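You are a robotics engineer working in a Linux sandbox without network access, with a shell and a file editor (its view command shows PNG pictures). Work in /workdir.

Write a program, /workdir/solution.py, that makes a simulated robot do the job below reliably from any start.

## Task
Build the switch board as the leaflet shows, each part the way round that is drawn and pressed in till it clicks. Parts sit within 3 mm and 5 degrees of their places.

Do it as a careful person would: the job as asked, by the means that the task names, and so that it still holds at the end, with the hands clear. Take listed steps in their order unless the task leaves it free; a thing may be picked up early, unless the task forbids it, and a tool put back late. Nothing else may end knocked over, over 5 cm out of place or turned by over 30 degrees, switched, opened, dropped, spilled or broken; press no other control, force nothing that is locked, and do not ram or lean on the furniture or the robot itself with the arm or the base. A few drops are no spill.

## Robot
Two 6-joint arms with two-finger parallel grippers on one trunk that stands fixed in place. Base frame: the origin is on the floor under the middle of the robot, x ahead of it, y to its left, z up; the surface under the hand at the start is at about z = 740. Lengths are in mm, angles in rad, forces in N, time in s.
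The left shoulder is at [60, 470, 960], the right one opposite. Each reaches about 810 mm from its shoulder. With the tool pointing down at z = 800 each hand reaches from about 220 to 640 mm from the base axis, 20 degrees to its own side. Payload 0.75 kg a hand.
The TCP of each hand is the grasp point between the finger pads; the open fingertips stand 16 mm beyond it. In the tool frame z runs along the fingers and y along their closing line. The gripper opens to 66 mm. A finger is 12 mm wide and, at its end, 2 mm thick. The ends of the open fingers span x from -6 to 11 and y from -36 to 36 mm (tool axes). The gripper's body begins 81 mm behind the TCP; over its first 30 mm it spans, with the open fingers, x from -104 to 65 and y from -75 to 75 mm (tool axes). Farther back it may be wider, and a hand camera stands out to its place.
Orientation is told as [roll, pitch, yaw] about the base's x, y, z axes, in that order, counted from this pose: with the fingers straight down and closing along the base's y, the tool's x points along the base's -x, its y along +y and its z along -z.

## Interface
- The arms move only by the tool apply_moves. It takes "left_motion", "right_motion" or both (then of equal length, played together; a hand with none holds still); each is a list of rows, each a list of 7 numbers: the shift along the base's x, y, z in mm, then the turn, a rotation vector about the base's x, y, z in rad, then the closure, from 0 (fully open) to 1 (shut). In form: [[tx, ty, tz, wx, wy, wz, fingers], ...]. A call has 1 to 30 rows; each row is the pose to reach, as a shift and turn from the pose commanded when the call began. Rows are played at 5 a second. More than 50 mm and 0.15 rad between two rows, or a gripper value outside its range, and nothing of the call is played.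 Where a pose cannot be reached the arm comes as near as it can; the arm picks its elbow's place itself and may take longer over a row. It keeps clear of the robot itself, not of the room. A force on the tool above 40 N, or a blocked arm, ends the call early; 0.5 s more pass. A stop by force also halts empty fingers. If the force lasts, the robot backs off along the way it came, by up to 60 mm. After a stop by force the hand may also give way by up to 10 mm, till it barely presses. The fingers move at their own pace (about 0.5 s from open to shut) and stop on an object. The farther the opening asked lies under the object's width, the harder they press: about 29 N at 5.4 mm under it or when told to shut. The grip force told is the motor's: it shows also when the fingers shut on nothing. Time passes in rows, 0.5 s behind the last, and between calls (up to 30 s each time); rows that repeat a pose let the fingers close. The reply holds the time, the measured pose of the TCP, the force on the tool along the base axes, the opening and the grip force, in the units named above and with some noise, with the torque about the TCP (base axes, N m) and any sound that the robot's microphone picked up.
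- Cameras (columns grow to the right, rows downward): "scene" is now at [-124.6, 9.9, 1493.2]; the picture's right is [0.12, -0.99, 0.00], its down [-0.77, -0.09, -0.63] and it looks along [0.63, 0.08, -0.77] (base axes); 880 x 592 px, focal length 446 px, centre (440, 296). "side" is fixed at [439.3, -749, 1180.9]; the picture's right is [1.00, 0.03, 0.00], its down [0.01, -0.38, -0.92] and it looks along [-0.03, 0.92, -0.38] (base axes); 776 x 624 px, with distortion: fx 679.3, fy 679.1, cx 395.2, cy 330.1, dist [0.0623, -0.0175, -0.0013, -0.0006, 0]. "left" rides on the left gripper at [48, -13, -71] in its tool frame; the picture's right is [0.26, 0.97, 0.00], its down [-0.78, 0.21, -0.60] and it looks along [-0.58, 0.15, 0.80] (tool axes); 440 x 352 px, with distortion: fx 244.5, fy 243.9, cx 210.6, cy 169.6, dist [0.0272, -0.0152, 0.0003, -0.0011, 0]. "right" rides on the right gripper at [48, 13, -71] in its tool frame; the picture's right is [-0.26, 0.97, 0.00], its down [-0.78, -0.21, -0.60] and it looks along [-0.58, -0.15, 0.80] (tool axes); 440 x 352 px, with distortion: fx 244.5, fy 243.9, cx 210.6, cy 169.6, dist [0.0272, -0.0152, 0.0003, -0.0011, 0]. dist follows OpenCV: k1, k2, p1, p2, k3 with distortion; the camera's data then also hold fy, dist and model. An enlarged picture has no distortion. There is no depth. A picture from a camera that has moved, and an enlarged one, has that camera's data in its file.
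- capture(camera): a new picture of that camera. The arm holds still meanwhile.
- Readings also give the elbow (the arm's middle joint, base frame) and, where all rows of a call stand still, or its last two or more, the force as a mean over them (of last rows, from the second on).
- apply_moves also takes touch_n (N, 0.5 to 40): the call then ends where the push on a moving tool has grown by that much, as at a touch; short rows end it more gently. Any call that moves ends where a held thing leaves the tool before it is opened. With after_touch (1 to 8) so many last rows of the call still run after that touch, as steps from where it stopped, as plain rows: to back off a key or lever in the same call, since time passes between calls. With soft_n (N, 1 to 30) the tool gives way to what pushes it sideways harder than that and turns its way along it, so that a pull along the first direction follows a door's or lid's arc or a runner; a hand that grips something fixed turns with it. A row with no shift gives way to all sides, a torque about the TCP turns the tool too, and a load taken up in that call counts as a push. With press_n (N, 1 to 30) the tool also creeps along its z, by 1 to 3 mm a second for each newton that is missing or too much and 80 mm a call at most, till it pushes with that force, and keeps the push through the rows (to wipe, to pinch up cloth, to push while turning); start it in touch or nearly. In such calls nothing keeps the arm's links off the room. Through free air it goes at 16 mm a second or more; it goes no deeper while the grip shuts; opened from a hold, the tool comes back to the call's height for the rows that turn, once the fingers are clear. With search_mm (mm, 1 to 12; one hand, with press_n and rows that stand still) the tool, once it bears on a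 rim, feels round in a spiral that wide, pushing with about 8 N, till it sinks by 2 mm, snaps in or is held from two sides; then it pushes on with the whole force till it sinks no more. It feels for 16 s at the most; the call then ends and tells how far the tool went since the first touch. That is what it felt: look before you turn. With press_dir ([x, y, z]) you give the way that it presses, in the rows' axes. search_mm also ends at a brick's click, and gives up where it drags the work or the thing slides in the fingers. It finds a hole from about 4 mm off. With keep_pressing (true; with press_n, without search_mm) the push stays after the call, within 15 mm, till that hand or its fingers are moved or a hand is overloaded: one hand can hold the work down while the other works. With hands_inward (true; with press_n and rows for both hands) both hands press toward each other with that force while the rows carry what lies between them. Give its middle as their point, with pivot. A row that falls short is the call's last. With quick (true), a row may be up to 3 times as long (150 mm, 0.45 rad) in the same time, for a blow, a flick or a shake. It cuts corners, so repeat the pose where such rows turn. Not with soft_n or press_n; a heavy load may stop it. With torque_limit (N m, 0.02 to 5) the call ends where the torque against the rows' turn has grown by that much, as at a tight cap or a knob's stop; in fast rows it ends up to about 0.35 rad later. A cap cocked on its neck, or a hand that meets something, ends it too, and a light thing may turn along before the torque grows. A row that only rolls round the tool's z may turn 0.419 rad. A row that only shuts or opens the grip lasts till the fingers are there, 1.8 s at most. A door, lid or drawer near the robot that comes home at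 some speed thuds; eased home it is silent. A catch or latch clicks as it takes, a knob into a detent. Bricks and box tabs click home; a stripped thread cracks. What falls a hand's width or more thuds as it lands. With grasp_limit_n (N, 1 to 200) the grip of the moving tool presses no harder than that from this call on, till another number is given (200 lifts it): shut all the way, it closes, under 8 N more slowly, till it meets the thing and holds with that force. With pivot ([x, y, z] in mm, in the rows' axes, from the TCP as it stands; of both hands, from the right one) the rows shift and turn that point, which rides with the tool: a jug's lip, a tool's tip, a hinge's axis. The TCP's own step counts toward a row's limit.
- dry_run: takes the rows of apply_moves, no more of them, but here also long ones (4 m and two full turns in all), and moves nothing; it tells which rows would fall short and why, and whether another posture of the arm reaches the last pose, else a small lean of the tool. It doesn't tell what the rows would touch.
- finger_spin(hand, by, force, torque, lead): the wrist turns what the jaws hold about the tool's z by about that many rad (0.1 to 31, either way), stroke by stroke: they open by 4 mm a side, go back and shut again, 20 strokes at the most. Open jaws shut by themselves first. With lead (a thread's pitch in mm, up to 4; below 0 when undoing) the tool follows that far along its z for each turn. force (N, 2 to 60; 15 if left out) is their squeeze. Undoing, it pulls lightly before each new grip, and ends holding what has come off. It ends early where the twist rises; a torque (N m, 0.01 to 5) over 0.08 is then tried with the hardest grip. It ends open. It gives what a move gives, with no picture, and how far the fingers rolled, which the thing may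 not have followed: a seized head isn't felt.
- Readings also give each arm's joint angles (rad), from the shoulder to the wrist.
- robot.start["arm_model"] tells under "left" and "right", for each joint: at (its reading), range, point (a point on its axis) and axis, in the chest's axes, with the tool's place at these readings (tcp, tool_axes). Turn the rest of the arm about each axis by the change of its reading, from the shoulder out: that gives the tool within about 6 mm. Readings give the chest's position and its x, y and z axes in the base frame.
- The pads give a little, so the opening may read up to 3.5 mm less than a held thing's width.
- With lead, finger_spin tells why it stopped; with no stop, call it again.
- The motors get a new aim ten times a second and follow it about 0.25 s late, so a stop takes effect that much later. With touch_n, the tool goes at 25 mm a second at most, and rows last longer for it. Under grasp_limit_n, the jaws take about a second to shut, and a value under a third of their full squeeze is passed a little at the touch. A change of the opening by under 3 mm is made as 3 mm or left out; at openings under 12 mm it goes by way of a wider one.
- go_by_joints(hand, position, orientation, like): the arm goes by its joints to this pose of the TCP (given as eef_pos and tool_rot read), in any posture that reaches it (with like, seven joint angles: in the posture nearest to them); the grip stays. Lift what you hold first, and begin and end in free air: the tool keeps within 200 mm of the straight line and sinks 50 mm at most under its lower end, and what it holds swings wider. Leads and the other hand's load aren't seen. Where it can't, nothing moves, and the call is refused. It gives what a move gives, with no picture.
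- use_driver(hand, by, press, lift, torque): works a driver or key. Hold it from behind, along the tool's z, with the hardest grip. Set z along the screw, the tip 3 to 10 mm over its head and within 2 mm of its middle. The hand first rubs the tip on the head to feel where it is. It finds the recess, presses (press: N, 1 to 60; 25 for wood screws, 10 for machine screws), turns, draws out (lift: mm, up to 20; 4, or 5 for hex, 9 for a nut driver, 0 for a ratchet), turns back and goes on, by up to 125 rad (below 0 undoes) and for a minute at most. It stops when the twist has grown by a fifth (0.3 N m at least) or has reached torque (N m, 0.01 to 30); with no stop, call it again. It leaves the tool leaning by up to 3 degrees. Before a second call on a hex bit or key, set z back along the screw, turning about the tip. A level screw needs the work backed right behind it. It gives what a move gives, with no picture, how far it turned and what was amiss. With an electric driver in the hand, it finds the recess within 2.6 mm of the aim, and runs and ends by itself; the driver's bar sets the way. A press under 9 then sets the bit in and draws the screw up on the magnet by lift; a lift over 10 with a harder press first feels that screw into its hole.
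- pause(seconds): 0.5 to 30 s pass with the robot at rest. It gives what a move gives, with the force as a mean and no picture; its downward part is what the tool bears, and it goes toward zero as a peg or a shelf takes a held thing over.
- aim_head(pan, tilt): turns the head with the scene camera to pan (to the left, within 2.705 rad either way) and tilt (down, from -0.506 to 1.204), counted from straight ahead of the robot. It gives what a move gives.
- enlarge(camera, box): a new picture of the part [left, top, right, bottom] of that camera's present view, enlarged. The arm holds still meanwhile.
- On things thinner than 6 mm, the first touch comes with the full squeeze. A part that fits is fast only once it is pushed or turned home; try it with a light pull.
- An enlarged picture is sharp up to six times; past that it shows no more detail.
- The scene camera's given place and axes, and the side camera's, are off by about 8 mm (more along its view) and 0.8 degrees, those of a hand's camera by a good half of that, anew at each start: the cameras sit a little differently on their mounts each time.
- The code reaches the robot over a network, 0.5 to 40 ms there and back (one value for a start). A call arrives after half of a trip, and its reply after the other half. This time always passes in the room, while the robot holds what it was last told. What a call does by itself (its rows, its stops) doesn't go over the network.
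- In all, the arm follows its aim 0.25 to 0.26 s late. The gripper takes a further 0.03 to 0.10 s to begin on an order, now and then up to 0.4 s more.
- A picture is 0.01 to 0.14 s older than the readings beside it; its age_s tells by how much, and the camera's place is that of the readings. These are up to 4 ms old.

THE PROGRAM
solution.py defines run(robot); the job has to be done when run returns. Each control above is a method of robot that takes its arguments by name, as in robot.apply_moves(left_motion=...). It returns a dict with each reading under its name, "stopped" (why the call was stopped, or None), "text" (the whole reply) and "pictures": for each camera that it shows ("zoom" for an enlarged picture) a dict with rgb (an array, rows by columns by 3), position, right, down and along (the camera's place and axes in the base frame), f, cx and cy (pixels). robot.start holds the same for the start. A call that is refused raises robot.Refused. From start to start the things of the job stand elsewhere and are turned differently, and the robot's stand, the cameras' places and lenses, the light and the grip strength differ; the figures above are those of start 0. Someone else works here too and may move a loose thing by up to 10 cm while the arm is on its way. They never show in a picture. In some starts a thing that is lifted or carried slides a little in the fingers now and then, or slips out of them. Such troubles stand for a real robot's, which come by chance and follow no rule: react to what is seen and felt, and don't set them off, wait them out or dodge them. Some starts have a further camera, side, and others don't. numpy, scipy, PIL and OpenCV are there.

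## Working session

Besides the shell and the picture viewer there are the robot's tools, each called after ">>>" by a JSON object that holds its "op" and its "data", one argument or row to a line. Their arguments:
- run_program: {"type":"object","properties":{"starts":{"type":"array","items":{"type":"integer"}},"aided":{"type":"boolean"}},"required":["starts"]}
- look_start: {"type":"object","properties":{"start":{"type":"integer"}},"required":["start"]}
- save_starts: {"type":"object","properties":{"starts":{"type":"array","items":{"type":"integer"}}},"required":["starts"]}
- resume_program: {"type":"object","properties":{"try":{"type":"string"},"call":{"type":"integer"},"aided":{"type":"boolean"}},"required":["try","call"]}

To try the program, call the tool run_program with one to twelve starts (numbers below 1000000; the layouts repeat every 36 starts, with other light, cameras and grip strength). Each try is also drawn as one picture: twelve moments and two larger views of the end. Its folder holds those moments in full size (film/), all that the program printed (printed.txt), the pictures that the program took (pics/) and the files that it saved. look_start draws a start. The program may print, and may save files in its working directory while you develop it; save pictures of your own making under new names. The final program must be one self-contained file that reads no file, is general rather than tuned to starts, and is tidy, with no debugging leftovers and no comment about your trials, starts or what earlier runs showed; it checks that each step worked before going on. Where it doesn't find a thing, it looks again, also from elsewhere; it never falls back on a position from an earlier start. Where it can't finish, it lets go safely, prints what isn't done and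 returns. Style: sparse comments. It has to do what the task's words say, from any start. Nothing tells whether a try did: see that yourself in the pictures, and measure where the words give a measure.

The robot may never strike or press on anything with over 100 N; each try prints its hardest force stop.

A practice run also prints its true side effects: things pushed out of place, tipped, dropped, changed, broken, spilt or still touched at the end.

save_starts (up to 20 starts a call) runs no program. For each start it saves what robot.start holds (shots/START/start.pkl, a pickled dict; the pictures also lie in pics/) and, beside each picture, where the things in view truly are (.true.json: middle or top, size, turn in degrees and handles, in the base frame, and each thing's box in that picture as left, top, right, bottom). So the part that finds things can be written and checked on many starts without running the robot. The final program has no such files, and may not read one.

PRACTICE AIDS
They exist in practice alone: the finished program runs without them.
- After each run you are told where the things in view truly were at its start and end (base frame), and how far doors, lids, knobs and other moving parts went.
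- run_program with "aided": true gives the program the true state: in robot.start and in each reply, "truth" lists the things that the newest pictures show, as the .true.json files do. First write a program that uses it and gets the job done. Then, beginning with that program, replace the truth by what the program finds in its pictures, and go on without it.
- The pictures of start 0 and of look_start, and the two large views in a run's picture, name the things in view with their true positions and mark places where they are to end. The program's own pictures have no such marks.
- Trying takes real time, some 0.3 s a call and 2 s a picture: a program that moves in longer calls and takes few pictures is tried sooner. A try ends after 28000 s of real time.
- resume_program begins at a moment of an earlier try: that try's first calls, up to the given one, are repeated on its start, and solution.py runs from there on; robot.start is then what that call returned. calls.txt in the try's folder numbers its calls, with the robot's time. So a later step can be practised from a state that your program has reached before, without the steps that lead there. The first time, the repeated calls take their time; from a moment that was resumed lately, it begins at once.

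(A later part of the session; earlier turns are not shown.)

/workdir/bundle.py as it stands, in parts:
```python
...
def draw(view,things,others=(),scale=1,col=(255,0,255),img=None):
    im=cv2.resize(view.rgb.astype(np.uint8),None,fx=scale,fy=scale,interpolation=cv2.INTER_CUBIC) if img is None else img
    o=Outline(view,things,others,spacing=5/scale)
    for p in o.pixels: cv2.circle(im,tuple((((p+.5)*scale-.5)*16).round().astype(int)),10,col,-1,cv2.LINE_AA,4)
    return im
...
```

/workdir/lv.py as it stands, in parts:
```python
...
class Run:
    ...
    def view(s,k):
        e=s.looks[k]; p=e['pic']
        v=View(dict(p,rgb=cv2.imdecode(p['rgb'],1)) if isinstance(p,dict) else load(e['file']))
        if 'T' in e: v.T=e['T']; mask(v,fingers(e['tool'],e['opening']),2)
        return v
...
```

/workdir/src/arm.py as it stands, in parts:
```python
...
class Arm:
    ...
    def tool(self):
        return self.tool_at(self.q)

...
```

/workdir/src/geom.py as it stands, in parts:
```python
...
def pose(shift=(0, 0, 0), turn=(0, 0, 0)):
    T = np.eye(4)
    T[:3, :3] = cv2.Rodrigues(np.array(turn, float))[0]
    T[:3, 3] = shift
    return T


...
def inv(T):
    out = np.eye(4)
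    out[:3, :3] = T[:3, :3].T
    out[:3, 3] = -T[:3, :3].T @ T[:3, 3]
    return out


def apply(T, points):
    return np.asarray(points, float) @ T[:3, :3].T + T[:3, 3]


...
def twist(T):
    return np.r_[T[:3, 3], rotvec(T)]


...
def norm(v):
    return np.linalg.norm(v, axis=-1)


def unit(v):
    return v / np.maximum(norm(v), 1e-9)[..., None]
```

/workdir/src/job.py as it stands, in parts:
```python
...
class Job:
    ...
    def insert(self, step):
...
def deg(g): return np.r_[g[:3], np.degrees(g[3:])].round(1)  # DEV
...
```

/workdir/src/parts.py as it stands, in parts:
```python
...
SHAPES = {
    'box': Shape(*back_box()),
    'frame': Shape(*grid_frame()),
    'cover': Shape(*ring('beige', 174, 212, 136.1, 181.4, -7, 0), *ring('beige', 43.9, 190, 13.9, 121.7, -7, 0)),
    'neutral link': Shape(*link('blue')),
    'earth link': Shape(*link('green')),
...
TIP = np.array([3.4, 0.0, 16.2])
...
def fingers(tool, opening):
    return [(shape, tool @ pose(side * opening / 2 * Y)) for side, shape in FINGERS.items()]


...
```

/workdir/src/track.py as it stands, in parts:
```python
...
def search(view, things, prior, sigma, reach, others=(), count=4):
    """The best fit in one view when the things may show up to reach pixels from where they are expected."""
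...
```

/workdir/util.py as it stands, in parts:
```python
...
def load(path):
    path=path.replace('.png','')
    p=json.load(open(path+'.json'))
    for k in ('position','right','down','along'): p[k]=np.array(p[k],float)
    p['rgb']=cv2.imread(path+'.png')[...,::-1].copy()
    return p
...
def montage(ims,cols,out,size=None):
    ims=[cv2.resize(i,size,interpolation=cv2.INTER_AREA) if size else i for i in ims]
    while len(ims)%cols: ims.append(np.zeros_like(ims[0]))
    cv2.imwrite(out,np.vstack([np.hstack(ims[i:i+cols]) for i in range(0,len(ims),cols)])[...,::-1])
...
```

```bash
cd /workdir && export OMP_NUM_THREADS=1 OPENBLAS_NUM_THREADS=1 && grep -E "SETBACK|heard|Error" runs/016_*/printed.txt | cut -c10-200; cat > an21.py <<'E'
from lv import *
from multiprocessing import Pool
def one(name):
    r=Run(name); out=[]; cur=None
    for e in r.looks:
        if 'shot' not in e['notes']: continue
        n=e['notes']['shot']; v=r.view(e['k']); sh=SHAPES[n['kind']]; tips=e['tool']@pose(TIP)
        if e['tag']=='hover':
            g=n['grip']; cur=dict(run=name,kind=n['kind'],w=round(n['width']),tilt=round(np.degrees(np.arccos(-g[2,2]))*np.sign(-g[2,0]+1e-9)),k=e['k']); out.append(cur); last=np.eye(4)
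        others=[(SHAPES[a],T) for a,T,f in n['things'] if norm((T-n['T'])[:3,3])>8]+fingers(e['tool'],e['opening'])
        part=[(sh,inv(tips)@n['T'])]; sg=(4,1,4,.05,.3,.05)
        fits=[search(v,part,tips,sg,18,others,2)]
        if fits[0].score<.55: fits+=[search(v,part,tips@pose(turn=p*Y),sg,40,others,2) for p in (-.4,-.2,.2,.4)]
        f=max(fits,key=lambda f:f.score); cur[e['tag']]=np.r_[deg(twist(inv(tips)@f.T)),f.score,e['k'],e['opening']]
    return out
if __name__=='__main__':
    D=sum(Pool(2).map(one,[f'016_start{k}' for k in range(14,22)]),[]); pickle.dump(D,open('tmp/g.pkl','wb'))
E
time python3 an21.py; cat > tmp/a.py <<'E'
import pickle,numpy as np
D=pickle.load(open('tmp/g.pkl','rb'))
T=['hover','open','shut','lifted','carried','push0','push2','push4','after','down']
import itertools
key=lambda d:(d['kind'],d['w'],d['tilt'])
for k,g in itertools.groupby(sorted(D,key=key),key):
    print(k)
    for d in g: print('  ',d['run'][-2:],' '.join(f"{d[t][4]:.1f}" if t in d else '-' for t in T[:5]),'|',' '.join(f"{d[t][4]:.0f}" if t in d else '-' for t in T[5:]),f"s{d['lifted'][6]:.1f}" if 'lifted' in d else '')
E
python3 tmp/a.py
```

```text
start15/printed.txt:SETBACK stopped in row 6 (left hand): the force on the tool passed its limit at 40 N (the readings are from after the stop); the commanded pose is now the measured one
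start18/printed.txt:SETBACK stopped in row 6 (left hand): the force on the tool passed its limit at 40 N (the readings are from after the stop); the commanded pose is now the measured one
start18/printed.txt:SETBACK the earth link is not where it was
start21/printed.txt:SETBACK the neon is not where it was
('aerial outlet', 44, 15)
   14 0.0 -0.3 -0.4 -0.4 -0.4 | -0 -0 -0 -0 -0 s0.8
   15 0.2 -0.1 -0.3 -0.3 -0.3 | -0 -0 -0 -0 -0 s0.8
   16 0.2 -0.1 0.1 0.1 0.1 | 0 0 0 0 0 s0.8
   17 0.2 -0.1 -0.2 -0.2 -0.2 | -0 -0 -0 -0 -0 s0.7
   18 -0.1 -0.3 -0.4 -0.8 -0.8 | -0 -0 -0 -1 -0 s0.7
   19 0.4 0.1 0.2 -0.0 -0.0 | 0 0 0 0 0 s0.6
   20 0.4 0.2 0.1 0.0 -0.0 | -0 -0 -0 -0 0 s0.8
   21 0.1 -0.2 -0.3 -0.5 -0.5 | -0 -0 -0 -0 -0 s0.8
('bell push', 44, 0)
   14 0.2 0.2 0.2 0.2 0.1 | 0 0 0 0 0 s0.7
   16 0.3 0.3 -0.0 -0.0 0.0 | 0 0 0 0 -0 s0.6
   17 0.5 0.5 0.5 0.5 0.5 | 0 0 0 0 0 s0.7
   18 -0.0 -0.1 -0.2 -0.3 -0.3 | -0 -0 -0 -0 -0 s0.6
   19 0.3 0.3 0.1 0.0 0.0 | 0 0 0 0 0 s0.6
   20 0.4 0.3 0.2 0.1 0.1 | 0 0 0 0 0 s0.7
   21 0.5 0.5 0.5 0.2 0.2 | 0 0 0 0 0 s0.6
('earth link', 14, -30)
   14 0.7 0.6 0.9 0.8 0.9 | 1 1 1 0 1 s0.6
   15 -1.8 3.6 2.7 0.8 0.8 | 2 2 2 1 3 s0.6
   17 0.9 1.2 1.2 0.9 0.5 | 0 0 0 -0 1 s0.6
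   19 -0.1 0.1 -0.1 -0.4 -0.4 | 0 0 0 0 -0 s0.5
   20 -0.0 1.4 -0.5 -0.7 -0.8 | 1 1 1 1 -0 s0.5
('fuse base', 22, 15)
   14 -0.0 0.0 0.2 0.0 0.0 | 0 0 0 0 0 s0.7
   15 -0.0 -0.1 -0.1 -0.1 -0.2 | -0 -0 -0 -0 -0 s0.7
   16 0.1 0.1 0.1 0.1 0.1 | 0 0 0 0 0 s0.8
   17 0.0 0.0 0.1 0.0 -0.0 | -0 0 0 0 0 s0.8
   18 0.1 0.1 0.1 0.0 -0.1 | -0 -0 -0 -0 -0 s0.6
   19 -0.1 -0.0 -0.0 0.1 -0.0 | 0 0 0 0 0 s0.7
   20 -0.1 -0.1 -0.2 -0.3 -0.3 | -0 -0 -0 -0 -0 s0.8
   21 -0.0 0.0 0.1 -0.0 -0.1 | 0 -0 -2 -2 -2 s0.6
('fuse carrier', 14, -30)
   14 1.3 4.6 -10.9 -0.1 -0.2 | -1 -1 -1 -0 -11 s0.6
   15 1.2 3.4 -1.0 2.6 3.5 | 2 2 2 2 -1 s0.7
   16 -0.4 2.5 10.0 1.6 2.2 | -10 -4 -10 -12 -14 s0.6
   18 0.5 5.3 -11.7 -8.2 -7.9 | 11 4 4 0 1 s0.5
   19 0.8 2.9 -1.4 -0.9 -0.4 | -1 -1 -1 -2 -1 s0.5
   20 -0.2 10.1 -5.7 -1.5 0.6 | 0 -1 0 -1 0 s0.6
   21 -1.1 6.2 0.5 -6.1 -6.6 | -10 -10 -10 -6 -0 s0.5
('fuse carrier', 14, 30)
   14 0.2 -0.3 0.4 -0.1 -0.1 | 0 0 0 -0 0 s0.6
   17 0.2 0.4 0.5 0.3 0.3 | 1 1 1 0 1 s0.7
   18 0.0 0.0 0.8 -1.0 -0.9 | -1 -1 1 -1 1 s0.7
   19 0.5 0.8 0.9 -0.5 -0.5 | 0 1 1 -0 1 s0.6
   20 0.6 -0.0 1.5 -0.3 0.1 | -1 -0 2 -1 2 s0.6
('fuse carrier', 32, 15)
   15 -0.4 -0.4 -0.5 -0.4 -0.5 | -1 -1 -1 -1 -0 s0.7
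   16 0.9 1.2 1.1 0.3 0.3 | 1 1 1 0 1 s0.7
   17 -0.2 -0.2 -0.4 -1.0 -1.1 | -0 -0 -0 -1 -0 s0.7
   18 0.4 0.8 0.6 -0.0 -0.1 | 1 1 0 0 1 s0.6
   19 0.3 -0.0 -0.2 -0.5 -0.4 | -0 -0 -0 -0 -0 s0.7
   21 1.6 1.8 1.6 1.1 1.1 | 2 2 2 1 2 s0.7
('neon', 22, 48)
   15 -0.3 0.0 0.2 0.1 1.9 | 4 4 4 0 0 s0.6
   17 0.1 0.5 0.7 0.7 0.6 | 3 3 3 1 1 s0.7
   18 0.0 -0.2 -0.2 -0.2 -0.2 | -0 -0 -0 -0 -0 s0.5
   19 -0.0 -0.2 -0.1 -0.2 -0.3 | -0 -2 -2 -3 -3 s0.5
   20 0.1 0.3 0.4 0.3 0.4 | 1 -2 -1 -1 -1 s0.6
('neon', 44, 48)
   14 0.5 0.9 0.8 0.8 0.9 | 1 1 1 1 1 s0.6
   15 0.8 0.8 0.9 0.8 0.8 | 1 1 1 1 1 s0.7
   16 -0.2 -0.7 -0.6 -0.7 -0.7 | -1 -1 -1 -1 -1 s0.6
   17 0.8 0.9 0.8 0.8 0.7 | 1 1 1 1 1 s0.6
   18 -0.3 0.5 0.3 0.3 0.2 | 0 0 0 1 0 s0.5
   19 0.5 0.3 0.3 0.3 0.3 | 0 0 0 0 0 s0.6
   20 1.1 1.0 0.8 1.9 1.9 | 1 1 1 1 1 s0.6
   21 1.2 1.1 1.0 0.9 0.9 | 1 1 1 1 1 s0.6
('neutral link', 14, -15)
   14 0.0 -0.4 -0.6 -0.4 -0.1 | -1 -1 -0 -0 -0 s0.5
   15 -0.1 1.0 1.0 0.9 0.8 | 1 1 1 1 1 s0.5
   16 -0.5 -0.5 -0.4 -0.6 -0.5 | -0 -0 -0 -1 -0 s0.6
   17 -0.1 -0.7 -0.9 -0.6 -0.5 | -1 -1 -1 -1 -1 s0.5
   18 -0.6 -1.0 -0.7 -0.3 -1.1 | -0 -0 -0 -0 -1 s0.4
   20 -0.7 -1.2 -1.2 -0.5 -0.4 | -1 -1 -1 -1 -1 s0.6
   21 -0.4 -1.6 -0.9 0.7 0.8 | -1 -1 -1 -1 -2 s0.5
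('switch', 22, -30)
   14 -0.5 2.1 7.2 7.4 7.6 | 8 8 8 7 7 s0.6
   15 -0.5 0.9 -1.1 -1.1 -1.4 | 8 2 9 9 -1 s0.6
   16 0.0 -0.1 -0.1 -0.4 0.3 | -0 -0 -0 7 -0 s0.7
   17 0.2 10.3 9.4 9.6 -12.2 | -2 -2 -2 8 -1 s0.5
   18 -1.0 -0.8 2.4 3.4 7.3 | 3 3 3 7 6 s0.6
   19 -0.7 0.5 1.4 1.5 1.4 | 1 1 1 1 1 s0.6
   20 -0.8 1.9 3.6 5.6 4.0 | 4 4 6 4 5 s0.7
   21 -1.1 0.3 0.5 -1.7 -2.1 | -1 -1 -4 -3 -3 s0.6
('switch', 22, 0)
   14 -0.0 0.2 0.2 0.2 0.2 | 0 0 0 -0 -0 s0.6
   15 0.7 0.8 0.7 0.7 0.7 | 1 1 1 1 1 s0.7
   16 0.1 0.1 0.3 0.4 0.5 | 0 5 5 5 5 s0.6
   17 0.3 0.9 1.2 1.2 1.2 | 1 1 1 2 2 s0.7
   18 0.2 0.2 -12.8 -0.1 -0.2 | 0 -0 -0 -0 -13 s0.6
   19 -0.0 -4.0 -3.4 0.1 -0.0 | -3 -4 -4 -4 -4 s0.6
   20 1.3 1.4 1.0 1.0 1.0 | 1 1 1 1 1 s0.7
   21 -0.2 0.7 0.6 0.6 0.6 | 1 0 -5 -1 -14 s0.5
('switch', 22, 30)
   14 -0.1 -0.1 -0.0 3.2 3.2 | 3 4 6 7 4 s0.7
   15 0.0 0.0 0.4 0.6 0.6 | 0 0 0 0 0 s0.6
   16 0.2 0.3 0.1 0.4 0.4 | 0 0 0 0 0 s0.7
   17 -0.3 -0.2 -0.2 -0.1 -0.1 | -0 -0 -0 -0 -0 s0.7
   18 0.1 0.2 0.1 0.3 0.3 | 0 0 0 0 0 s0.6
   19 -0.4 -0.4 -0.8 -0.5 -0.5 | -0 -0 -0 -0 -1 s0.6
   20 0.1 0.1 0.1 0.4 0.3 | 0 0 0 0 0 s0.7
   21 -0.2 -0.1 -0.1 0.1 0.1 | -0 -0 -0 -0 -0 s0.7
('switch', 44, -48)
   14 -1.9 -2.0 -1.8 -1.8 -1.8 | -2 -2 -2 -2 -2 s0.8
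   15 0.6 -1.0 -0.7 -0.7 -0.7 | - - - - - s0.7
   17 0.2 -0.7 -0.7 -0.7 -0.7 | -1 -1 -1 -1 -1 s0.8
   18 -1.6 -1.6 -1.5 -1.4 -1.4 | - - - - - s0.7
   19 0.1 0.1 0.2 0.2 0.2 | 0 0 0 0 0 s0.7
   20 0.2 -1.6 -1.5 -1.5 -1.5 | -2 -2 -2 -1 -2 s0.8
   21 1.9 1.8 1.8 1.8 1.9 | 2 2 2 2 2 s0.9
('switch', 44, -15)
   14 1.9 -0.0 -0.1 -0.0 -0.0 | 0 1 0 0 0 s0.7
   15 1.4 -0.0 -0.0 0.2 -0.2 | -0 -0 -0 -0 -0 s0.6
   16 1.4 -0.1 -0.2 -0.3 -0.3 | -0 -0 -0 -0 -0 s0.7
   17 1.1 1.2 -0.2 -1.0 -1.0 | -1 -1 -1 -1 -0 s0.7
   18 1.2 -0.6 -0.7 -0.8 -0.7 | -0 -1 -0 -1 -1 s0.7
   19 1.2 -0.2 -0.7 -0.8 -0.9 | 0 0 0 3 2 s0.7
   20 -0.5 -1.5 -1.6 -1.7 -1.7 | 0 -0 -1 0 -2 s0.7
   21 0.9 0.1 -0.1 -0.1 -0.1 | -0 -0 -0 -0 -0 s0.7
('switch', 44, 30)
   14 0.2 0.2 0.2 0.7 0.5 | 0 0 0 1 0 s0.8
   15 0.4 0.3 0.3 0.9 0.9 | 0 0 0 1 0 s0.8
   16 0.2 0.0 0.1 0.5 0.5 | 0 0 0 0 0 s0.8
   17 0.3 0.5 0.5 1.2 1.1 | 0 0 0 1 0 s0.7
   18 0.3 0.5 0.5 1.0 1.0 | 0 0 0 1 0 s0.6
   19 1.1 0.9 0.9 1.5 1.5 | 1 1 1 1 1 s0.7
   20 -0.0 -0.1 -0.3 0.3 0.3 | -0 -0 -0 0 -0 s0.8
   21 0.9 1.3 1.7 2.6 2.6 | 2 2 2 2 2 s0.6
real	1m23.581s
user	2m38.778s
sys	0m1.169s
```

```bash
cd /workdir && cat > tmp/a.py <<'E'
import pickle,numpy as np,itertools
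np.set_printoptions(precision=2,suppress=True,linewidth=200)
D=pickle.load(open('tmp/g.pkl','rb'))
good=[d for d in D if 'carried' in d and not (d['tilt']==-30 and 'link' not in d['kind'])]
for d in good:
    for a,b in (('shut','lifted'),('lifted','carried'),('carried','push0'),('push4','after')):
        if b in d:
            x=d[b]-d[a]
            if np.abs(x[:3]).max()>.7: print(d['run'][-2:],d['kind'],d['w'],d['tilt'],b,x[:6],int(d[b][7]))
key=lambda d:(d['kind'],d['w'],d['tilt'])
for k,g in itertools.groupby(sorted(good,key=key),key):
    g=list(g); A=np.array([d['lifted'][:6] for d in g]); B=np.array([d['lifted'][:6]-d['open'][:6] for d in g]); m=np.median(A,0); 
    print(k,'lift',m,'mad',np.median(abs(A-m),0)*1.5,'open',np.median([d['lifted'][8] for d in g]))
E
python3 tmp/a.py; grep -h opening runs/016_*/printed.txt | awk '{printf "%s ", $3}' | cut -c1-600
```

```text
14 switch 22 30 lifted [ 1.1  0.3  2.1 -2.   3.2  0.7] 85
14 earth link 14 -30 push0 [-0.6  0.1  1.5 -0.2  0.4  0. ] 153
14 earth link 14 -30 after [ 0.3 -0.2 -1.5  0.1 -0.9  0.2] 156
14 fuse carrier 14 30 lifted [-0.5 -0.1  0.8  0.5 -0.5  0. ] 213
15 earth link 14 -30 lifted [ 1.1 -1.1 -5.   2.5 -1.9  2. ] 69
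15 earth link 14 -30 push0 [-0.7  1.1  4.3 -2.7  1.2 -1.7] 73
15 earth link 14 -30 after [ 1.  -1.3 -4.9  2.6 -1.6  1.9] 76
15 switch 44 -48 carried [-0.3  1.8  0.  -0.4  0.  -0.5] 87
15 neon 22 48 carried [ 0.8  0.  -1.6 -0.3  1.8 -0.2] 168
15 neon 22 48 push0 [-0.3  0.4  3.3 -0.2  2.4 -0.4] 170
15 neon 22 48 after [-0.7 -0.5 -2.2  0.3 -3.9  0.7] 173
17 neon 22 48 push0 [ 0.   0.7  1.3 -1.8  2.  -2.2] 185
17 neon 22 48 after [-0.2 -1.  -1.7  1.7 -2.1  2.1] 188
18 switch 44 30 push0 [-0.1 -0.2  0.8 -1.  -0.6 -0.5] 74
18 switch 22 0 lifted [ 0.8 -0.4 -1.  -1.9 12.7 -0.4] 102
18 fuse carrier 14 30 lifted [-1.1  0.5  1.9  0.4 -1.8  0.1] 159
18 fuse carrier 14 30 after [-1.5  0.8  3.   0.8 -2.4  0.2] 166
18 switch 44 -15 lifted [ 0.   2.2 -0.4 -0.7 -0.1 -0.4] 175
18 switch 44 -15 carried [ 0.2 -2.3  0.2  0.9  0.1  0.4] 177
18 fuse carrier 32 15 carried [-0.8  0.   0.5 -0.4 -0.1 -0.2] 257
19 switch 44 -15 after [-0.6 -0.1  2.8 -0.4  2.6 -0.2] 92
19 fuse carrier 14 30 lifted [-0.6  0.1  1.4  0.8 -1.4  0. ] 213
19 fuse carrier 14 30 after [-0.6  0.3  1.1  0.3 -1.2  0.2] 220
20 switch 22 30 push0 [-0.1  0.   0.8 -0.2 -0.3  0. ] 121
20 switch 44 30 push0 [-0.3 -0.1  0.8  0.8 -0.7  0.5] 185
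20 neon 44 48 lifted [ 1.3  0.8 -1.9  1.   1.1  0.5] 197
20 neon 44 48 push0 [-1.2 -1.2  1.9 -0.9 -1.2 -0.4] 201
20 fuse carrier 14 30 lifted [-1.2  0.4  1.8  0.9 -1.8  0. ] 213
20 fuse carrier 14 30 carried [0.2 0.1 0.9 0.3 0.4 0.4] 215
20 fuse carrier 14 30 after [-1.   0.7  2.2  0.7 -2.3  0.4] 220
20 neon 22 48 push0 [ 0.8  0.4 -0.4 -1.5  0.2 -0.9] 233
21 switch 22 0 after [ 0.2  0.  -0.9  0.2  3.9 -0.4] 229
('aerial outlet', 44, 15) lift [-0.15  0.4  -0.1  -0.15 -0.25 -0.15] mad [0.52 0.3  0.45 0.45 0.38 0.22] open 43.2
('bell push', 44, 0) lift [-0.8 -0.2 -0.1 -0.1  0.1  0. ] mad [0.75 0.6  0.3  0.3  0.15 0.15] open 43.2
('earth link', 14, -30) lift [-0.1 -0.4  0.6  0.1  0.8  0.2] mad [0.15 0.6  0.15 0.75 0.15 0.6 ] open 12.8
('fuse base', 22, 15) lift [ 0.05  0.25 -0.35  0.05  0.    0.  ] mad [0.38 0.38 0.23 0.68 0.08 0.15] open 20.5
('fuse carrier', 14, 30) lift [-0.4  0.  -0.4 -0.4 -0.3  0. ] mad [0.45 0.3  0.3  0.75 0.3  0.45] open 12.8
('fuse carrier', 32, 15) lift [ 0.35  0.1  -1.    0.55 -0.2   0.15] mad [0.08 0.45 0.3  0.23 0.6  0.23] open 30.8
('neon', 22, 48) lift [-0.4 -0.2  0.   0.1  0.1 -0.3] mad [0.   0.75 0.75 0.9  0.45 0.  ] open 20.5
('neon', 44, 48) lift [ 0.05  0.2  -0.75  0.75  0.8   0.3 ] mad [0.75 1.12 0.97 0.98 0.45 0.3 ] open 43.2
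('neutral link', 14, -15) lift [ 0.4 -0.1  0.  -0.1 -0.4  0.1] mad [0.45 0.6  0.45 1.35 0.3  0.15] open 12.9
('switch', 22, 0) lift [-0.4  -0.1   0.35 -0.2   0.5   0.  ] mad [0.3  0.38 0.38 0.22 0.52 0.38] open 20.5
('switch', 22, 30) lift [-0.45 -0.35  0.6   0.55  0.35 -0.1 ] mad [0.38 0.52 0.52 0.53 0.38 0.15] open 20.55
('switch', 44, -48) lift [ 0.5  0.1  0.3 -0.5 -0.7 -0.2] mad [0.15 1.8  0.15 0.9  1.2  0.3 ] open 43.2
('switch', 44, -15) lift [-0.15 -0.05 -0.1  -0.65 -0.55 -0.25] mad [0.3  0.52 0.45 0.75 0.68 0.23] open 43.2
('switch', 44, 30) lift [ 0.15 -0.1  -0.2   0.1   0.95  0.05] mad [0.38 0.6  0.23 0.53 0.52 0.08] open 43.2
32.9 33.2 33.7 33.1 32.5 33.1 32.5 32.9 33.1 33.1 33.0 32.4 33.3 32.8 33.2 32.6 33.4 32.6 33.4 33.0 33.1 33.7 32.5 32.3 32.9 33.0 32.7 33.2 33.1 32.6 33.4 33.5 33.0 32.7 33.1 32.8 32.8 33.0 32.6 33.0 28.9 28.9 28.6 28.5 29.5 29.4 28.9 28.9 29.1 29.2 29.4 29.1 28.9 29.2 28.6 32.6 32.6 33.0 33.1 33.1 33.1 33.3 33.1 32.4 33.3 32.5 32.9 33.2 32.6 33.1 33.2 33.2 32.9 32.9 33.1 33.3 32.9 32.7 33.6 33.3 33.0 33.1 32.9 33.5 33.1 33.3 32.8 33.1 32.9 32.9 33.0 32.9 33.0 33.1 32.8 33.2 32.6 33.2 33.1 33.0 32.6 33.1 33.0 32.7 32.9 33.2 32.7 32.9 32.9 32.9 33.0 32.8 33.0 
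```

```bash
cd /workdir && export OMP_NUM_THREADS=1; cat > tmp/a.py <<'E'
import sys; sys.path.insert(0,'.')
from lv import *
ims=[]
for name,ks in (('14',(85,151,213)),('15',(69,87,168)),('18',(102,159,175)),('20',(197,))):
    r=Run('016_start'+name)
    for k in ks:
        e=r.looks[k]; n=e['notes']['shot']; v=r.view(k)
        ims.append(cv2.resize(draw(v,[(SHAPES[n['kind']],n['T'])],fingers(e['tool'],e['opening'])),(350,280)))
        h=r.view(k+1).rgb.astype(np.uint8); ims.append(cv2.resize(h[96:496,190:690],(350,280)))
montage(ims,4,'tmp/m.png')
E
python3 tmp/a.py
```

```text
(no output)
```

View /workdir/tmp/m.png

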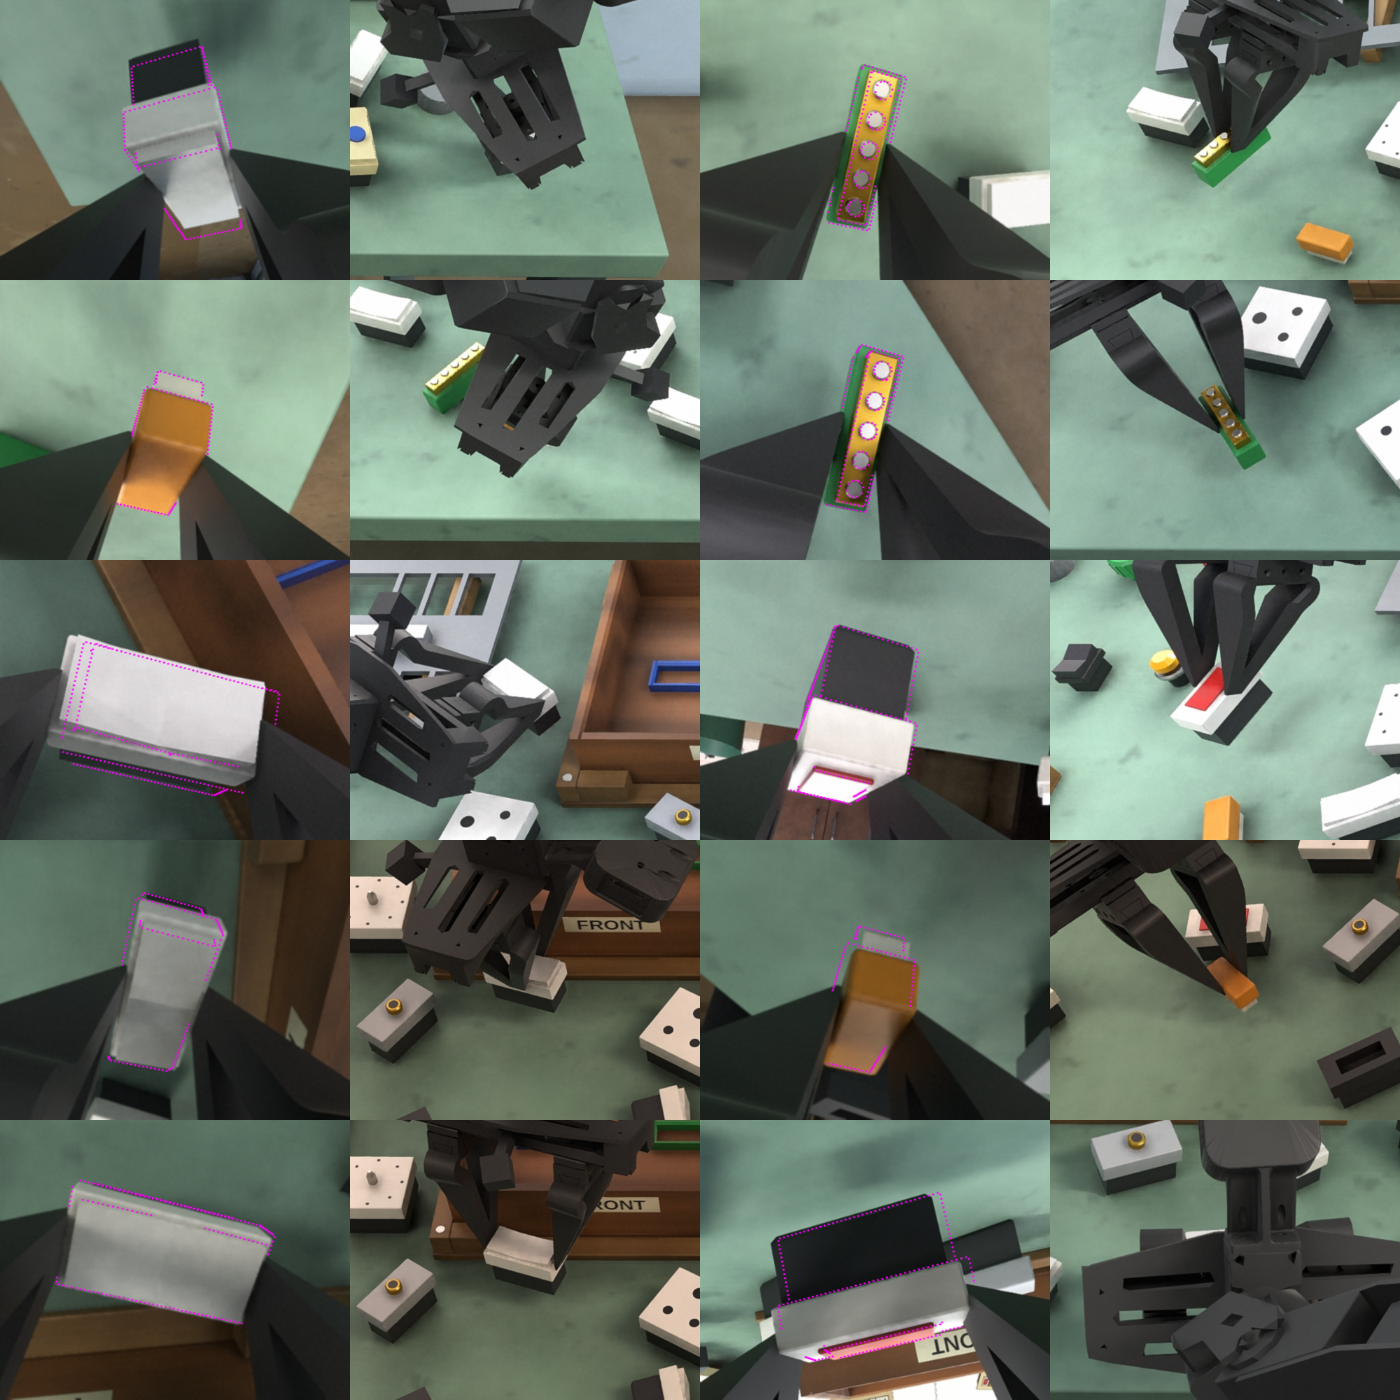

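```bash
cd /workdir && export OMP_NUM_THREADS=1 OPENBLAS_NUM_THREADS=1 && cat > an22.py <<'E'
from lv import *
from multiprocessing import Pool
FIRM=np.array([.15,.12,.12,.002,.0015,.002]); SLID=np.array([.8,.15,.8,.015,.025,.015])
def fits(v,sh,held,tool,others):
    tips=tool@pose(TIP); part=[(sh,pose(-TIP)@held)]; px=v.f/100
    a=search(v,part,tips,FIRM,1.5*px,others,2)
    b=search(v,part,tips,SLID,6*px,others,3)
    return [(inv(tool)@f.T@part[0][1],f.score) for f in (a,b)]
def one(name):
    r=Run(name); out=[]; rng=np.random.default_rng(1)
    for e in r.looks:
        if 'shot' not in e['notes'] or e['tag'] not in('shut','lifted','carried'): continue
        n=e['notes']['shot']; v=r.view(e['k']); sh=SHAPES[n['kind']]; g=n['grip']; tool=e['tool']
        if e['tag']=='shut':
            cur=dict(run=name,kind=n['kind'],w=round(n['width']),tilt=round(np.degrees(np.arccos(-g[2,2]))*np.sign(-g[2,0]+1e-9)),k=e['k']); out.append(cur)
            o=twist(pose(-TIP)@inv(tool)@n['T']@g@pose(TIP)); cur['o']=deg(o); o=o*(1,0,1,1,1,0); held=pose(TIP)@pose(o[:3],o[3:])@pose(-TIP)@inv(g)
        others=[(SHAPES[a],T) for a,T,f in n['things'] if norm((T-n['T'])[:3,3])>8]+fingers(tool,e['opening'])
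        (A,sa),(B,sb)=fits(v,sh,held,tool,others); cur[e['tag']]=dict(a=deg(twist(inv(held)@A)),b=deg(twist(inv(held)@B)),sa=sa,sb=sb,t=deg(twist(pose(-TIP)@A@g@pose(TIP))))
        if e['tag']=='lifted':
            c=pose(apply(g,TIP)); wrong=A@c@pose((0,0,rng.uniform(1.5,4)),unit(rng.normal(size=3)*.5+g[:3,1]*rng.choice([-1,1]))*rng.uniform(.03,.1))@inv(c)
            (A2,sa),(B2,sb)=fits(v,sh,wrong,tool,others); cur['slid']=dict(a=deg(twist(inv(A)@A2)),b=deg(twist(inv(A)@B2)),sa=sa,sb=sb)
    return out
if __name__=='__main__':
    D=sum(Pool(2).map(one,[f'016_start{k}' for k in range(14,22)]),[]); pickle.dump(D,open('tmp/g2.pkl','wb'))
    key=lambda d:(d['kind'],d['w'],d['tilt']); np.set_printoptions(precision=2)
    for k,g in itertools.groupby(sorted(D,key=key),key):
        g=list(g); E=[d[t] for d in g for t in('lifted','carried')]; A=np.array([e['a'] for e in E]); gain=np.array([e['sb']-e['sa'] for e in E]); S=[d['slid'] for d in g]
        print(k[0][:7],*k[1:],'mean',A.mean(0).round(1),'sd',A.std(0).round(1),'s',round(min(e['sa'] for e in E),2),'gain',np.sort(gain)[-3:],'| slid gain',np.sort([s['sb']-s['sa'] for s in S])[:3],'err',np.sort([norm(s['b'][:2]) for s in S])[-3:].round(1))
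    O=np.array([d['o'] for d in D]); T=np.array([d['lifted']['t'] for d in D]); print([np.polyfit(O[:,i],T[:,i],1) for i in range(6)],O.std(0))
E
time python3 an22.py
```

```text
aerial  44 15 mean [ 0.   0.1  0.2  0.1 -0.   0. ] sd [0.1 0.5 0.2 0.2 0.2 0.1] s 0.59 gain [0.08 0.1  0.12] | slid gain [0.48 0.5  0.52] err [0.1 0.1 0.4]
bell pu 44 0 mean [ 0.   0.5  0.2 -0.1 -0.  -0.1] sd [0.1 0.5 0.2 0.1 0.2 0.1] s 0.53 gain [0.02 0.03 0.03] | slid gain [0.33 0.41 0.42] err [0.  0.1 0.1]
earth l 14 -30 mean [ 0.1 -0.1 -0.2 -0.  -0.  -0. ] sd [0.1 0.2 0.1 0.1 0.1 0.1] s 0.36 gain [0.1  0.11 0.12] | slid gain [0.19 0.22 0.23] err [0.3 0.3 0.6]
fuse ba 22 15 mean [ 0.   0.   0.2 -0.1 -0.   0. ] sd [0.2 0.2 0.2 0.3 0.1 0.2] s 0.56 gain [0.03 0.07 0.07] | slid gain [0.39 0.41 0.41] err [0.1 0.2 0.3]
fuse ca 14 -30 mean [-0.   0.   0.1 -0.   0.   0. ] sd [0.3 0.2 0.1 0.  0.  0. ] s 0.24 gain [0.22 0.24 0.24] | slid gain [0.16 0.21 0.22] err [1.2 1.5 1.6]
fuse ca 14 30 mean [ 0.2  0.   0.4 -0.  -0.1  0. ] sd [0.2 0.1 0.2 0.1 0.  0.1] s 0.44 gain [0.1  0.1  0.11] | slid gain [0.44 0.47 0.47] err [0.1 0.4 0.4]
fuse ca 32 15 mean [-0.  -0.2  0.4 -0.  -0.   0. ] sd [0.1 0.2 0.1 0.1 0.1 0.1] s 0.45 gain [0.23 0.29 0.3 ] | slid gain [0.37 0.42 0.42] err [0.4 0.4 0.7]
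neon 22 48 mean [ 0.2 -0.1  0.2 -0.1  0.1 -0.1] sd [0.2 0.2 0.1 0.3 0.2 0.2] s 0.48 gain [0.05 0.1  0.11] | slid gain [0.3  0.33 0.33] err [0.4 0.5 0.6]
neon 44 48 mean [ 0.1 -0.1  0.4 -0.1 -0.1  0. ] sd [0.1 0.4 0.4 0.2 0.1 0.1] s 0.35 gain [0.16 0.16 0.22] | slid gain [0.3  0.31 0.45] err [0.3 0.4 1.1]
neutral 14 -15 mean [ 0.  -0.1  0.1 -0.  -0.  -0. ] sd [0.1 0.3 0.1 0.  0.2 0.2] s 0.38 gain [0.06 0.08 0.1 ] | slid gain [0.19 0.23 0.24] err [0.2 0.4 0.7]
switch 22 -30 mean [-0.1 -0.1 -0.   0.   0.   0. ] sd [0.2 0.2 0.1 0.  0.  0. ] s 0.47 gain [0.08 0.09 0.12] | slid gain [0.19 0.25 0.32] err [1.4 1.5 1.5]
switch 22 0 mean [ 0.3 -0.1 -0.2 -0.   0.1 -0. ] sd [0.3 0.2 0.1 0.1 0.1 0.2] s 0.4 gain [0.19 0.27 0.28] | slid gain [0.16 0.35 0.36] err [0.2 0.6 0.9]
switch 22 30 mean [ 0.  -0.  -0.1 -0.   0.1  0. ] sd [0.3 0.2 0.1 0.2 0.1 0.2] s 0.21 gain [0.28 0.45 0.46] | slid gain [0.41 0.44 0.45] err [0.4 0.7 0.9]
switch 44 -48 mean [ 0.  -0.2  0.2 -0.2 -0.   0.1] sd [0.1 0.6 0.3 0.3 0.  0.1] s 0.33 gain [0.44 0.46 0.46] | slid gain [0.27 0.38 0.4 ] err [0.5 0.7 1.2]
switch 44 -15 mean [ 0.1  0.2 -0.1  0.2  0.  -0. ] sd [0.1 0.2 0.2 0.2 0.1 0.1] s 0.57 gain [0.1  0.12 0.14] | slid gain [0.28 0.3  0.33] err [0.7 1.5 1.7]
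switch 44 30 mean [ 0.1 -0.2 -0.  -0.3 -0.   0. ] sd [0.1 0.4 0.2 0.1 0.1 0.1] s 0.36 gain [0.18 0.25 0.26] | slid gain [0.34 0.42 0.64] err [0.5 0.7 1.4]
[array([ 0.79, -0.1 ]), array([ 0.01, -0.04]), array([ 0.94, -0.05]), array([0.87, 0.02]), array([1.08, 0.  ]), array([ 0.12, -0.01])] [0.75 0.77 0.65 0.19 0.17 0.22]
real	0m32.341s
user	1m2.971s
sys	0m0.240s
```

```bash
cd /workdir && export OMP_NUM_THREADS=1 OPENBLAS_NUM_THREADS=1 && sed -i 's/FIRM=np.array(\[.15,.12,.12,.002,.0015,.002\])/FIRM=np.array([.4,.25,.3,.003,.0025,.003])/; s/FIRM,1.5\*px,others,2/FIRM,2.5*px,others,3/; s/\[.8,.15,.8,/[.8,.25,.8,/' an22.py && python3 an22.py | cut -c1-170 | sed 's/mean.*sd/sd/'; cat > tmp/a.py <<'E'
import pickle,numpy as np
np.set_printoptions(precision=2,suppress=True,linewidth=200)
for d in pickle.load(open('tmp/g2.pkl','rb')):
    e=d['lifted']
    if e['sb']-e['sa']>.12: print(d['run'][-2:],d['k'],d['kind'],d['w'],d['tilt'],e['a'],round(e['sa'],2),e['b'],round(e['sb'],2))
E
python3 tmp/a.py
```

```text
aerial  44 15 sd [0.1 0.6 0.3 0.3 0.3 0.1] s 0.62 gain [0.03 0.04 0.04] | slid gain [0.11 0.18 0.19] err [0.  0.  0.1]
bell pu 44 0 sd [0.1 0.5 0.2 0.2 0.2 0.1] s 0.54 gain [0.01 0.01 0.01] | slid gain [0.27 0.32 0.33] err [0.  0.  0.1]
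earth l 14 -30 sd [0.1 0.2 0.4 0.1 0.3 0.2] s 0.43 gain [0.05 0.07 0.08] | slid gain [0.08 0.14 0.16] err [0.2 0.3 0.8]
fuse ba 22 15 sd [0.2 0.2 0.3 0.4 0.1 0.2] s 0.58 gain [0.01 0.02 0.03] | slid gain [0.2  0.22 0.26] err [0.1 0.1 0.2]
fuse ca 14 -30 sd [0.6 0.2 0.4 0.1 0.  0.1] s 0.32 gain [0.14 0.15 0.16] | slid gain [0.09 0.14 0.16] err [0.9 1.2 1.2]
fuse ca 14 30 sd [0.3 0.1 0.2 0.1 0.1 0.2] s 0.45 gain [0.05 0.07 0.08] | slid gain [0.19 0.3  0.32] err [0.2 0.3 0.3]
fuse ca 32 15 sd [0.1 0.3 0.3 0.2 0.1 0.2] s 0.55 gain [0.07 0.08 0.09] | slid gain [0.18 0.21 0.23] err [0.1 0.2 0.3]
neon 22 48 sd [0.4 0.2 0.2 0.4 0.2 0.3] s 0.49 gain [0.02 0.02 0.02] | slid gain [0.2  0.22 0.28] err [0.1 0.1 0.3]
neon 44 48 sd [0.1 0.7 0.4 0.4 0.2 0.1] s 0.54 gain [0.02 0.02 0.03] | slid gain [0.05 0.2  0.25] err [0.2 0.2 0.2]
neutral 14 -15 sd [0.1 0.4 0.2 0.1 0.3 0.2] s 0.38 gain [0.04 0.07 0.08] | slid gain [0.15 0.15 0.15] err [0.2 0.3 0.5]
switch 22 -30 sd [0.2 0.5 0.2 0.  0.  0.1] s 0.48 gain [0.09 0.12 0.13] | slid gain [0.02 0.05 0.09] err [1.4 1.4 1.5]
switch 22 0 sd [0.3 0.2 0.3 0.1 0.2 0.3] s 0.44 gain [0.08 0.24 0.25] | slid gain [0.14 0.3  0.32] err [0.2 0.6 0.8]
switch 22 30 sd [0.5 0.3 0.4 0.4 0.2 0.3] s 0.3 gain [0.18 0.35 0.36] | slid gain [0.18 0.27 0.28] err [0.2 0.2 0.6]
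switch 44 -48 sd [0.1 0.9 0.3 1.1 0.3 0.3] s 0.64 gain [0.08 0.17 0.19] | slid gain [0.15 0.23 0.28] err [0.1 0.3 0.4]
switch 44 -15 sd [0.1 0.2 0.3 0.3 0.1 0.1] s 0.61 gain [0.06 0.06 0.07] | slid gain [-0.    0.03  0.09] err [0.7 0.8 1.5]
switch 44 30 sd [0.1 0.4 0.3 0.2 0.2 0.1] s 0.39 gain [0.11 0.14 0.14] | slid gain [0.04 0.09 0.21] err [0.3 0.7 1.3]
[array([ 0.76, -0.06]), array([ 0.  , -0.04]), array([ 0.9 , -0.08]), array([0.68, 0.03]), array([1.18, 0.01]), array([ 0.15, -0.02])] [0.75 0.77 0.65 0.19 0.17 0.22]
14 84 switch 22 30 [-0.7  0.2 -1.4  0.1 -0.1  0. ] 0.3 [-0.8  0.  -3.7 -0.1  3.2 -0.1] 0.66
16 52 fuse carrier 14 -30 [-0.4  0.4  0.7  0.  -0.   0.2] 0.39 [-0.3  0.1  0.8  2.  -0.5  0.9] 0.55
17 244 switch 22 0 [-0.2 -0.4 -0.1 -0.2  0.4 -0.1] 0.44 [-0.3 -1.2 -0.4 -2.5  1.2  0.2] 0.68
19 164 fuse carrier 14 -30 [ 0.  -0.1  0.7 -0.2  0.   0. ] 0.35 [ 0.1 -0.3  1.2 -0.9  0.3  0.3] 0.49
19 180 switch 22 30 [ 0.8 -0.5 -0.4 -0.7 -0.3 -0.1] 0.42 [ 1.2 -1.  -0.7 -1.8 -0.5 -0.9] 0.61
20 100 switch 22 -30 [-0.4 -0.2  0.3 -0.   0.  -0.1] 0.52 [ 2.1 -1.  -2.4 -2.4 -4.2 -0.1] 0.64
21 61 switch 44 -48 [-0.3 -1.8  0.  -1.6  0.7 -0.3] 0.7 [-0.5 -2.  -0.1 -1.8  1.2 -0.5] 0.87
21 189 switch 44 30 [ 0.1 -0.2 -0.2 -0.5 -0.2  0.2] 0.4 [ 0.3 -1.4 -0.  -2.6 -0.6 -0.6] 0.55
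```

```bash
cd /workdir && for s in 0 7; do grep -A200 "STEP neutral" runs/014_start$s/printed.txt | grep -vE "line" | sed -n 2,36p | tr -s ' ' | cut -c1-90; done
```

```text
CARRY neutral link left cost 0.01 w 14 tilt -15 tip [ 0. 0. 10.] spare 80,48 FINAL t 51.2
locate left 0.42 682 14 [-0.4 0.2 1.2] [-0.1 -0.7 -0. ]
 fit neutral link 0.45 201 [ 0.3 -0.4 0.3 0.3 0.7 -0.1]
 at grip [ 0.4 0.2 -0.9 -0.1 -0.2 0.1]
 opening 12.9 of 13.7
locate left 0.56 325 13 [-1.5 0.6 2.1] [-0.4 -1. -0.1]
 held 0.4 237 [-0.1 0.5 0.8 -2.8 -0.2 -1. ] open 12.9
 held 0.39 232 [-0.5 0.2 0.6 -0.9 -1.7 0.2] open 12.9
 board 0.37 110 [ 0.4 0.5 -0.8 -0. -0.1 -0.1]
 down (0, 0) [ 1. -1. 7.9 -0.6 -0.4 0. ] low 1.5
 down (0, 0) [ 0.7 -0.9 8. -0.3 -0.3 0.1] low 1.5
 down (0, 0) [ 0.6 -0.6 8. -0.1 -0.3 -0. ] low 1.5
 held 0.53 178 [ 0.3 0.2 -0.5 -1.3 -0.9 -0.6] open 12.9
 board 0.55 98 [ 0.8 0.7 2.5 0.2 -0.1 -0.3]
 there [ 0. -1.1 5.8 0.5 1.1 0.6]
 held 0.54 178 [ 0.2 0. -0.4 -0.8 0.5 -0.3] open 12.9
 board 0.57 97 [ 0.7 0.5 2.6 0.1 -0.5 -0.4]
 down (0, 0) [-0.4 -0.1 6.5 -0.1 -0.2 -0.2] low 1.5
 down (0, 0) [-1.5 0.8 5.8 0.3 0.1 -0.1] low 1.5
 down (0, 0) [-1.8 0.6 5.4 0.3 0.1 -0.2] low 1.5
 held 0.49 191 [-0. -0. 0.1 0.3 0.2 0. ] open 12.9
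 board 0.38 127 [ 0.5 0.1 -0.6 -0.3 0. 0. ]
 there [-1.3 0.2 5.1 0.2 -0.4 -0.3]
 held 0.47 222 [ 0.2 -0.1 -0.2 -0.2 0. -0. ] open 12.9
 board 0.48 116 [ 0.6 0.7 -0.2 0.2 0.5 0.2]
 down (1.2, 0) [ 3.5 -1.3 8.3 -0.7 -0.6 0.1] low 1.5
 down (1.2, 0) [ 3.4 -1.2 8.2 -0.6 -0.6 -0. ] low 1.5
 down (1.2, 0) [ 3.4 -1.1 8.2 -0.6 -0.6 0.1] low 1.5
 held 0.42 233 [-0.7 -0.1 0.8 1.4 -1.9 0.6] open 12.9
 board 0.38 111 [ 0.4 0.9 -0.8 -0.1 -0. 0. ]
 there [ 3.8 -0.8 8.4 1.4 -2.2 0.1]
 held 0.51 191 [ 0.7 0.6 -1.4 -4.7 1.6 -1.7] open 12.9
 board 0.53 90 [ 0.5 1.8 2.1 0. 0.1 -0.1]
 down (-1.2, 0) [ 2.5 -1.2 6.1 -0.1 -0.6 -0. ] low 1.5
 down (-1.2, 0) [ 1.3 -1.1 5.8 -0.2 -0.1 0.3] low 1.5
CARRY neutral link right cost -0.00 w 14 tilt -15 tip [ 0. 0. 10.] spare 262,106 FINAL t 6
locate right 0.59 552 13 [ 0.7 0. -0.4] [-0.2 0. -0. ]
 fit neutral link 0.59 208 [-0.5 -0.1 0.4 0.3 1.1 0.2]
 at grip [-1. -0.1 0.2 0.1 -0.1 0.3]
 opening 12.9 of 13.7
locate right 0.43 325 11 [-0.1 0.7 -0.2] [-0.1 0. 0.1]
 held 0.46 222 [-2.4 -0.7 1.8 1.4 -2.2 0.6] open 12.9
 held 0.49 190 [ 0.3 -0.5 -0.5 3.3 1. 1.1] open 12.9
 board 0.43 356 [ 0.1 0.4 -0.9 0.4 -0.5 0.1]
 down (0, 0) [-4.9 -0.2 8.2 -0.6 0.9 -0. ] low 1.5
 down (0, 0) [-3.1 0.4 7.4 -0.2 0.5 -0.1] low 1.5
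 down (0, 0) [-2.8 0.5 7.4 -0.3 0.5 0.2] low 1.5
 held 0.53 197 [-0.5 -0. 0.7 -0.3 -1.5 0. ] open 12.9
 board 0.36 304 [-0.1 0.3 -0.5 0.2 0.5 0.2]
 there [-3.2 0.2 7.2 1. 0.3 -0.5]
 held 0.51 209 [ 0.3 -0.1 -0.4 0.7 0.3 0.3] open 12.9
 board 0.35 419 [-0.2 0.1 -0.7 0.5 1.1 0.1]
 down (0, 0) [-1.7 -1.5 7.4 -0.3 0.7 -0.2] low 1.5
 down (0, 0) [-1.5 -1.5 7.3 -0.4 0.6 -0.2] low 1.5
 down (0, 0) [-1.5 -1.5 7.3 -0.4 0.6 -0.3] low 1.5
 held 0.6 161 [ 0.2 0.1 -0.4 -0.2 1.5 0.2] open 12.9
 board 0.44 292 [-0.2 0.4 -0.5 0.2 0.2 0.2]
 there [-1.2 -1.9 8.4 -2. 0.4 -0.3]
 held 0.5 212 [ 0.5 0. -0.6 0.3 0.7 0.1] open 12.9
 board 0.38 368 [-0.5 0.2 -0.9 0.5 0.8 -0.1]
 down (1.2, 0) [-2.9 0.4 7.7 -0.6 0.8 0.3] low 1.5
 down (1.2, 0) [-2.9 0.4 7.7 -0.6 0.8 0.2] low 1.5
 down (1.2, 0) [-2.6 0.4 7.8 -0.6 0.6 -0. ] low 1.5
 held 0.53 210 [-0.5 0. 0.5 -0.6 -0.5 -0.3] open 12.9
 board 0.38 349 [ 0. 0.4 -1. 0.5 -0.7 0.2]
 there [-3.1 0.1 8.5 -0.4 1.9 -0.2]
 held 0.57 177 [ 0.2 -0. -0.3 0.6 0.3 0. ] open 12.9
 board 0.45 313 [-0. 0.5 -0.9 0.5 -0.5 0.1]
 down (-1.2, 0) [-3.9 -3.6 8.4 -0.5 0.7 -0. ] low 1.5
 down (-1.2, 0) [-4. -3.5 8.4 -0.4 0.6 -0.1] low 1.5
```

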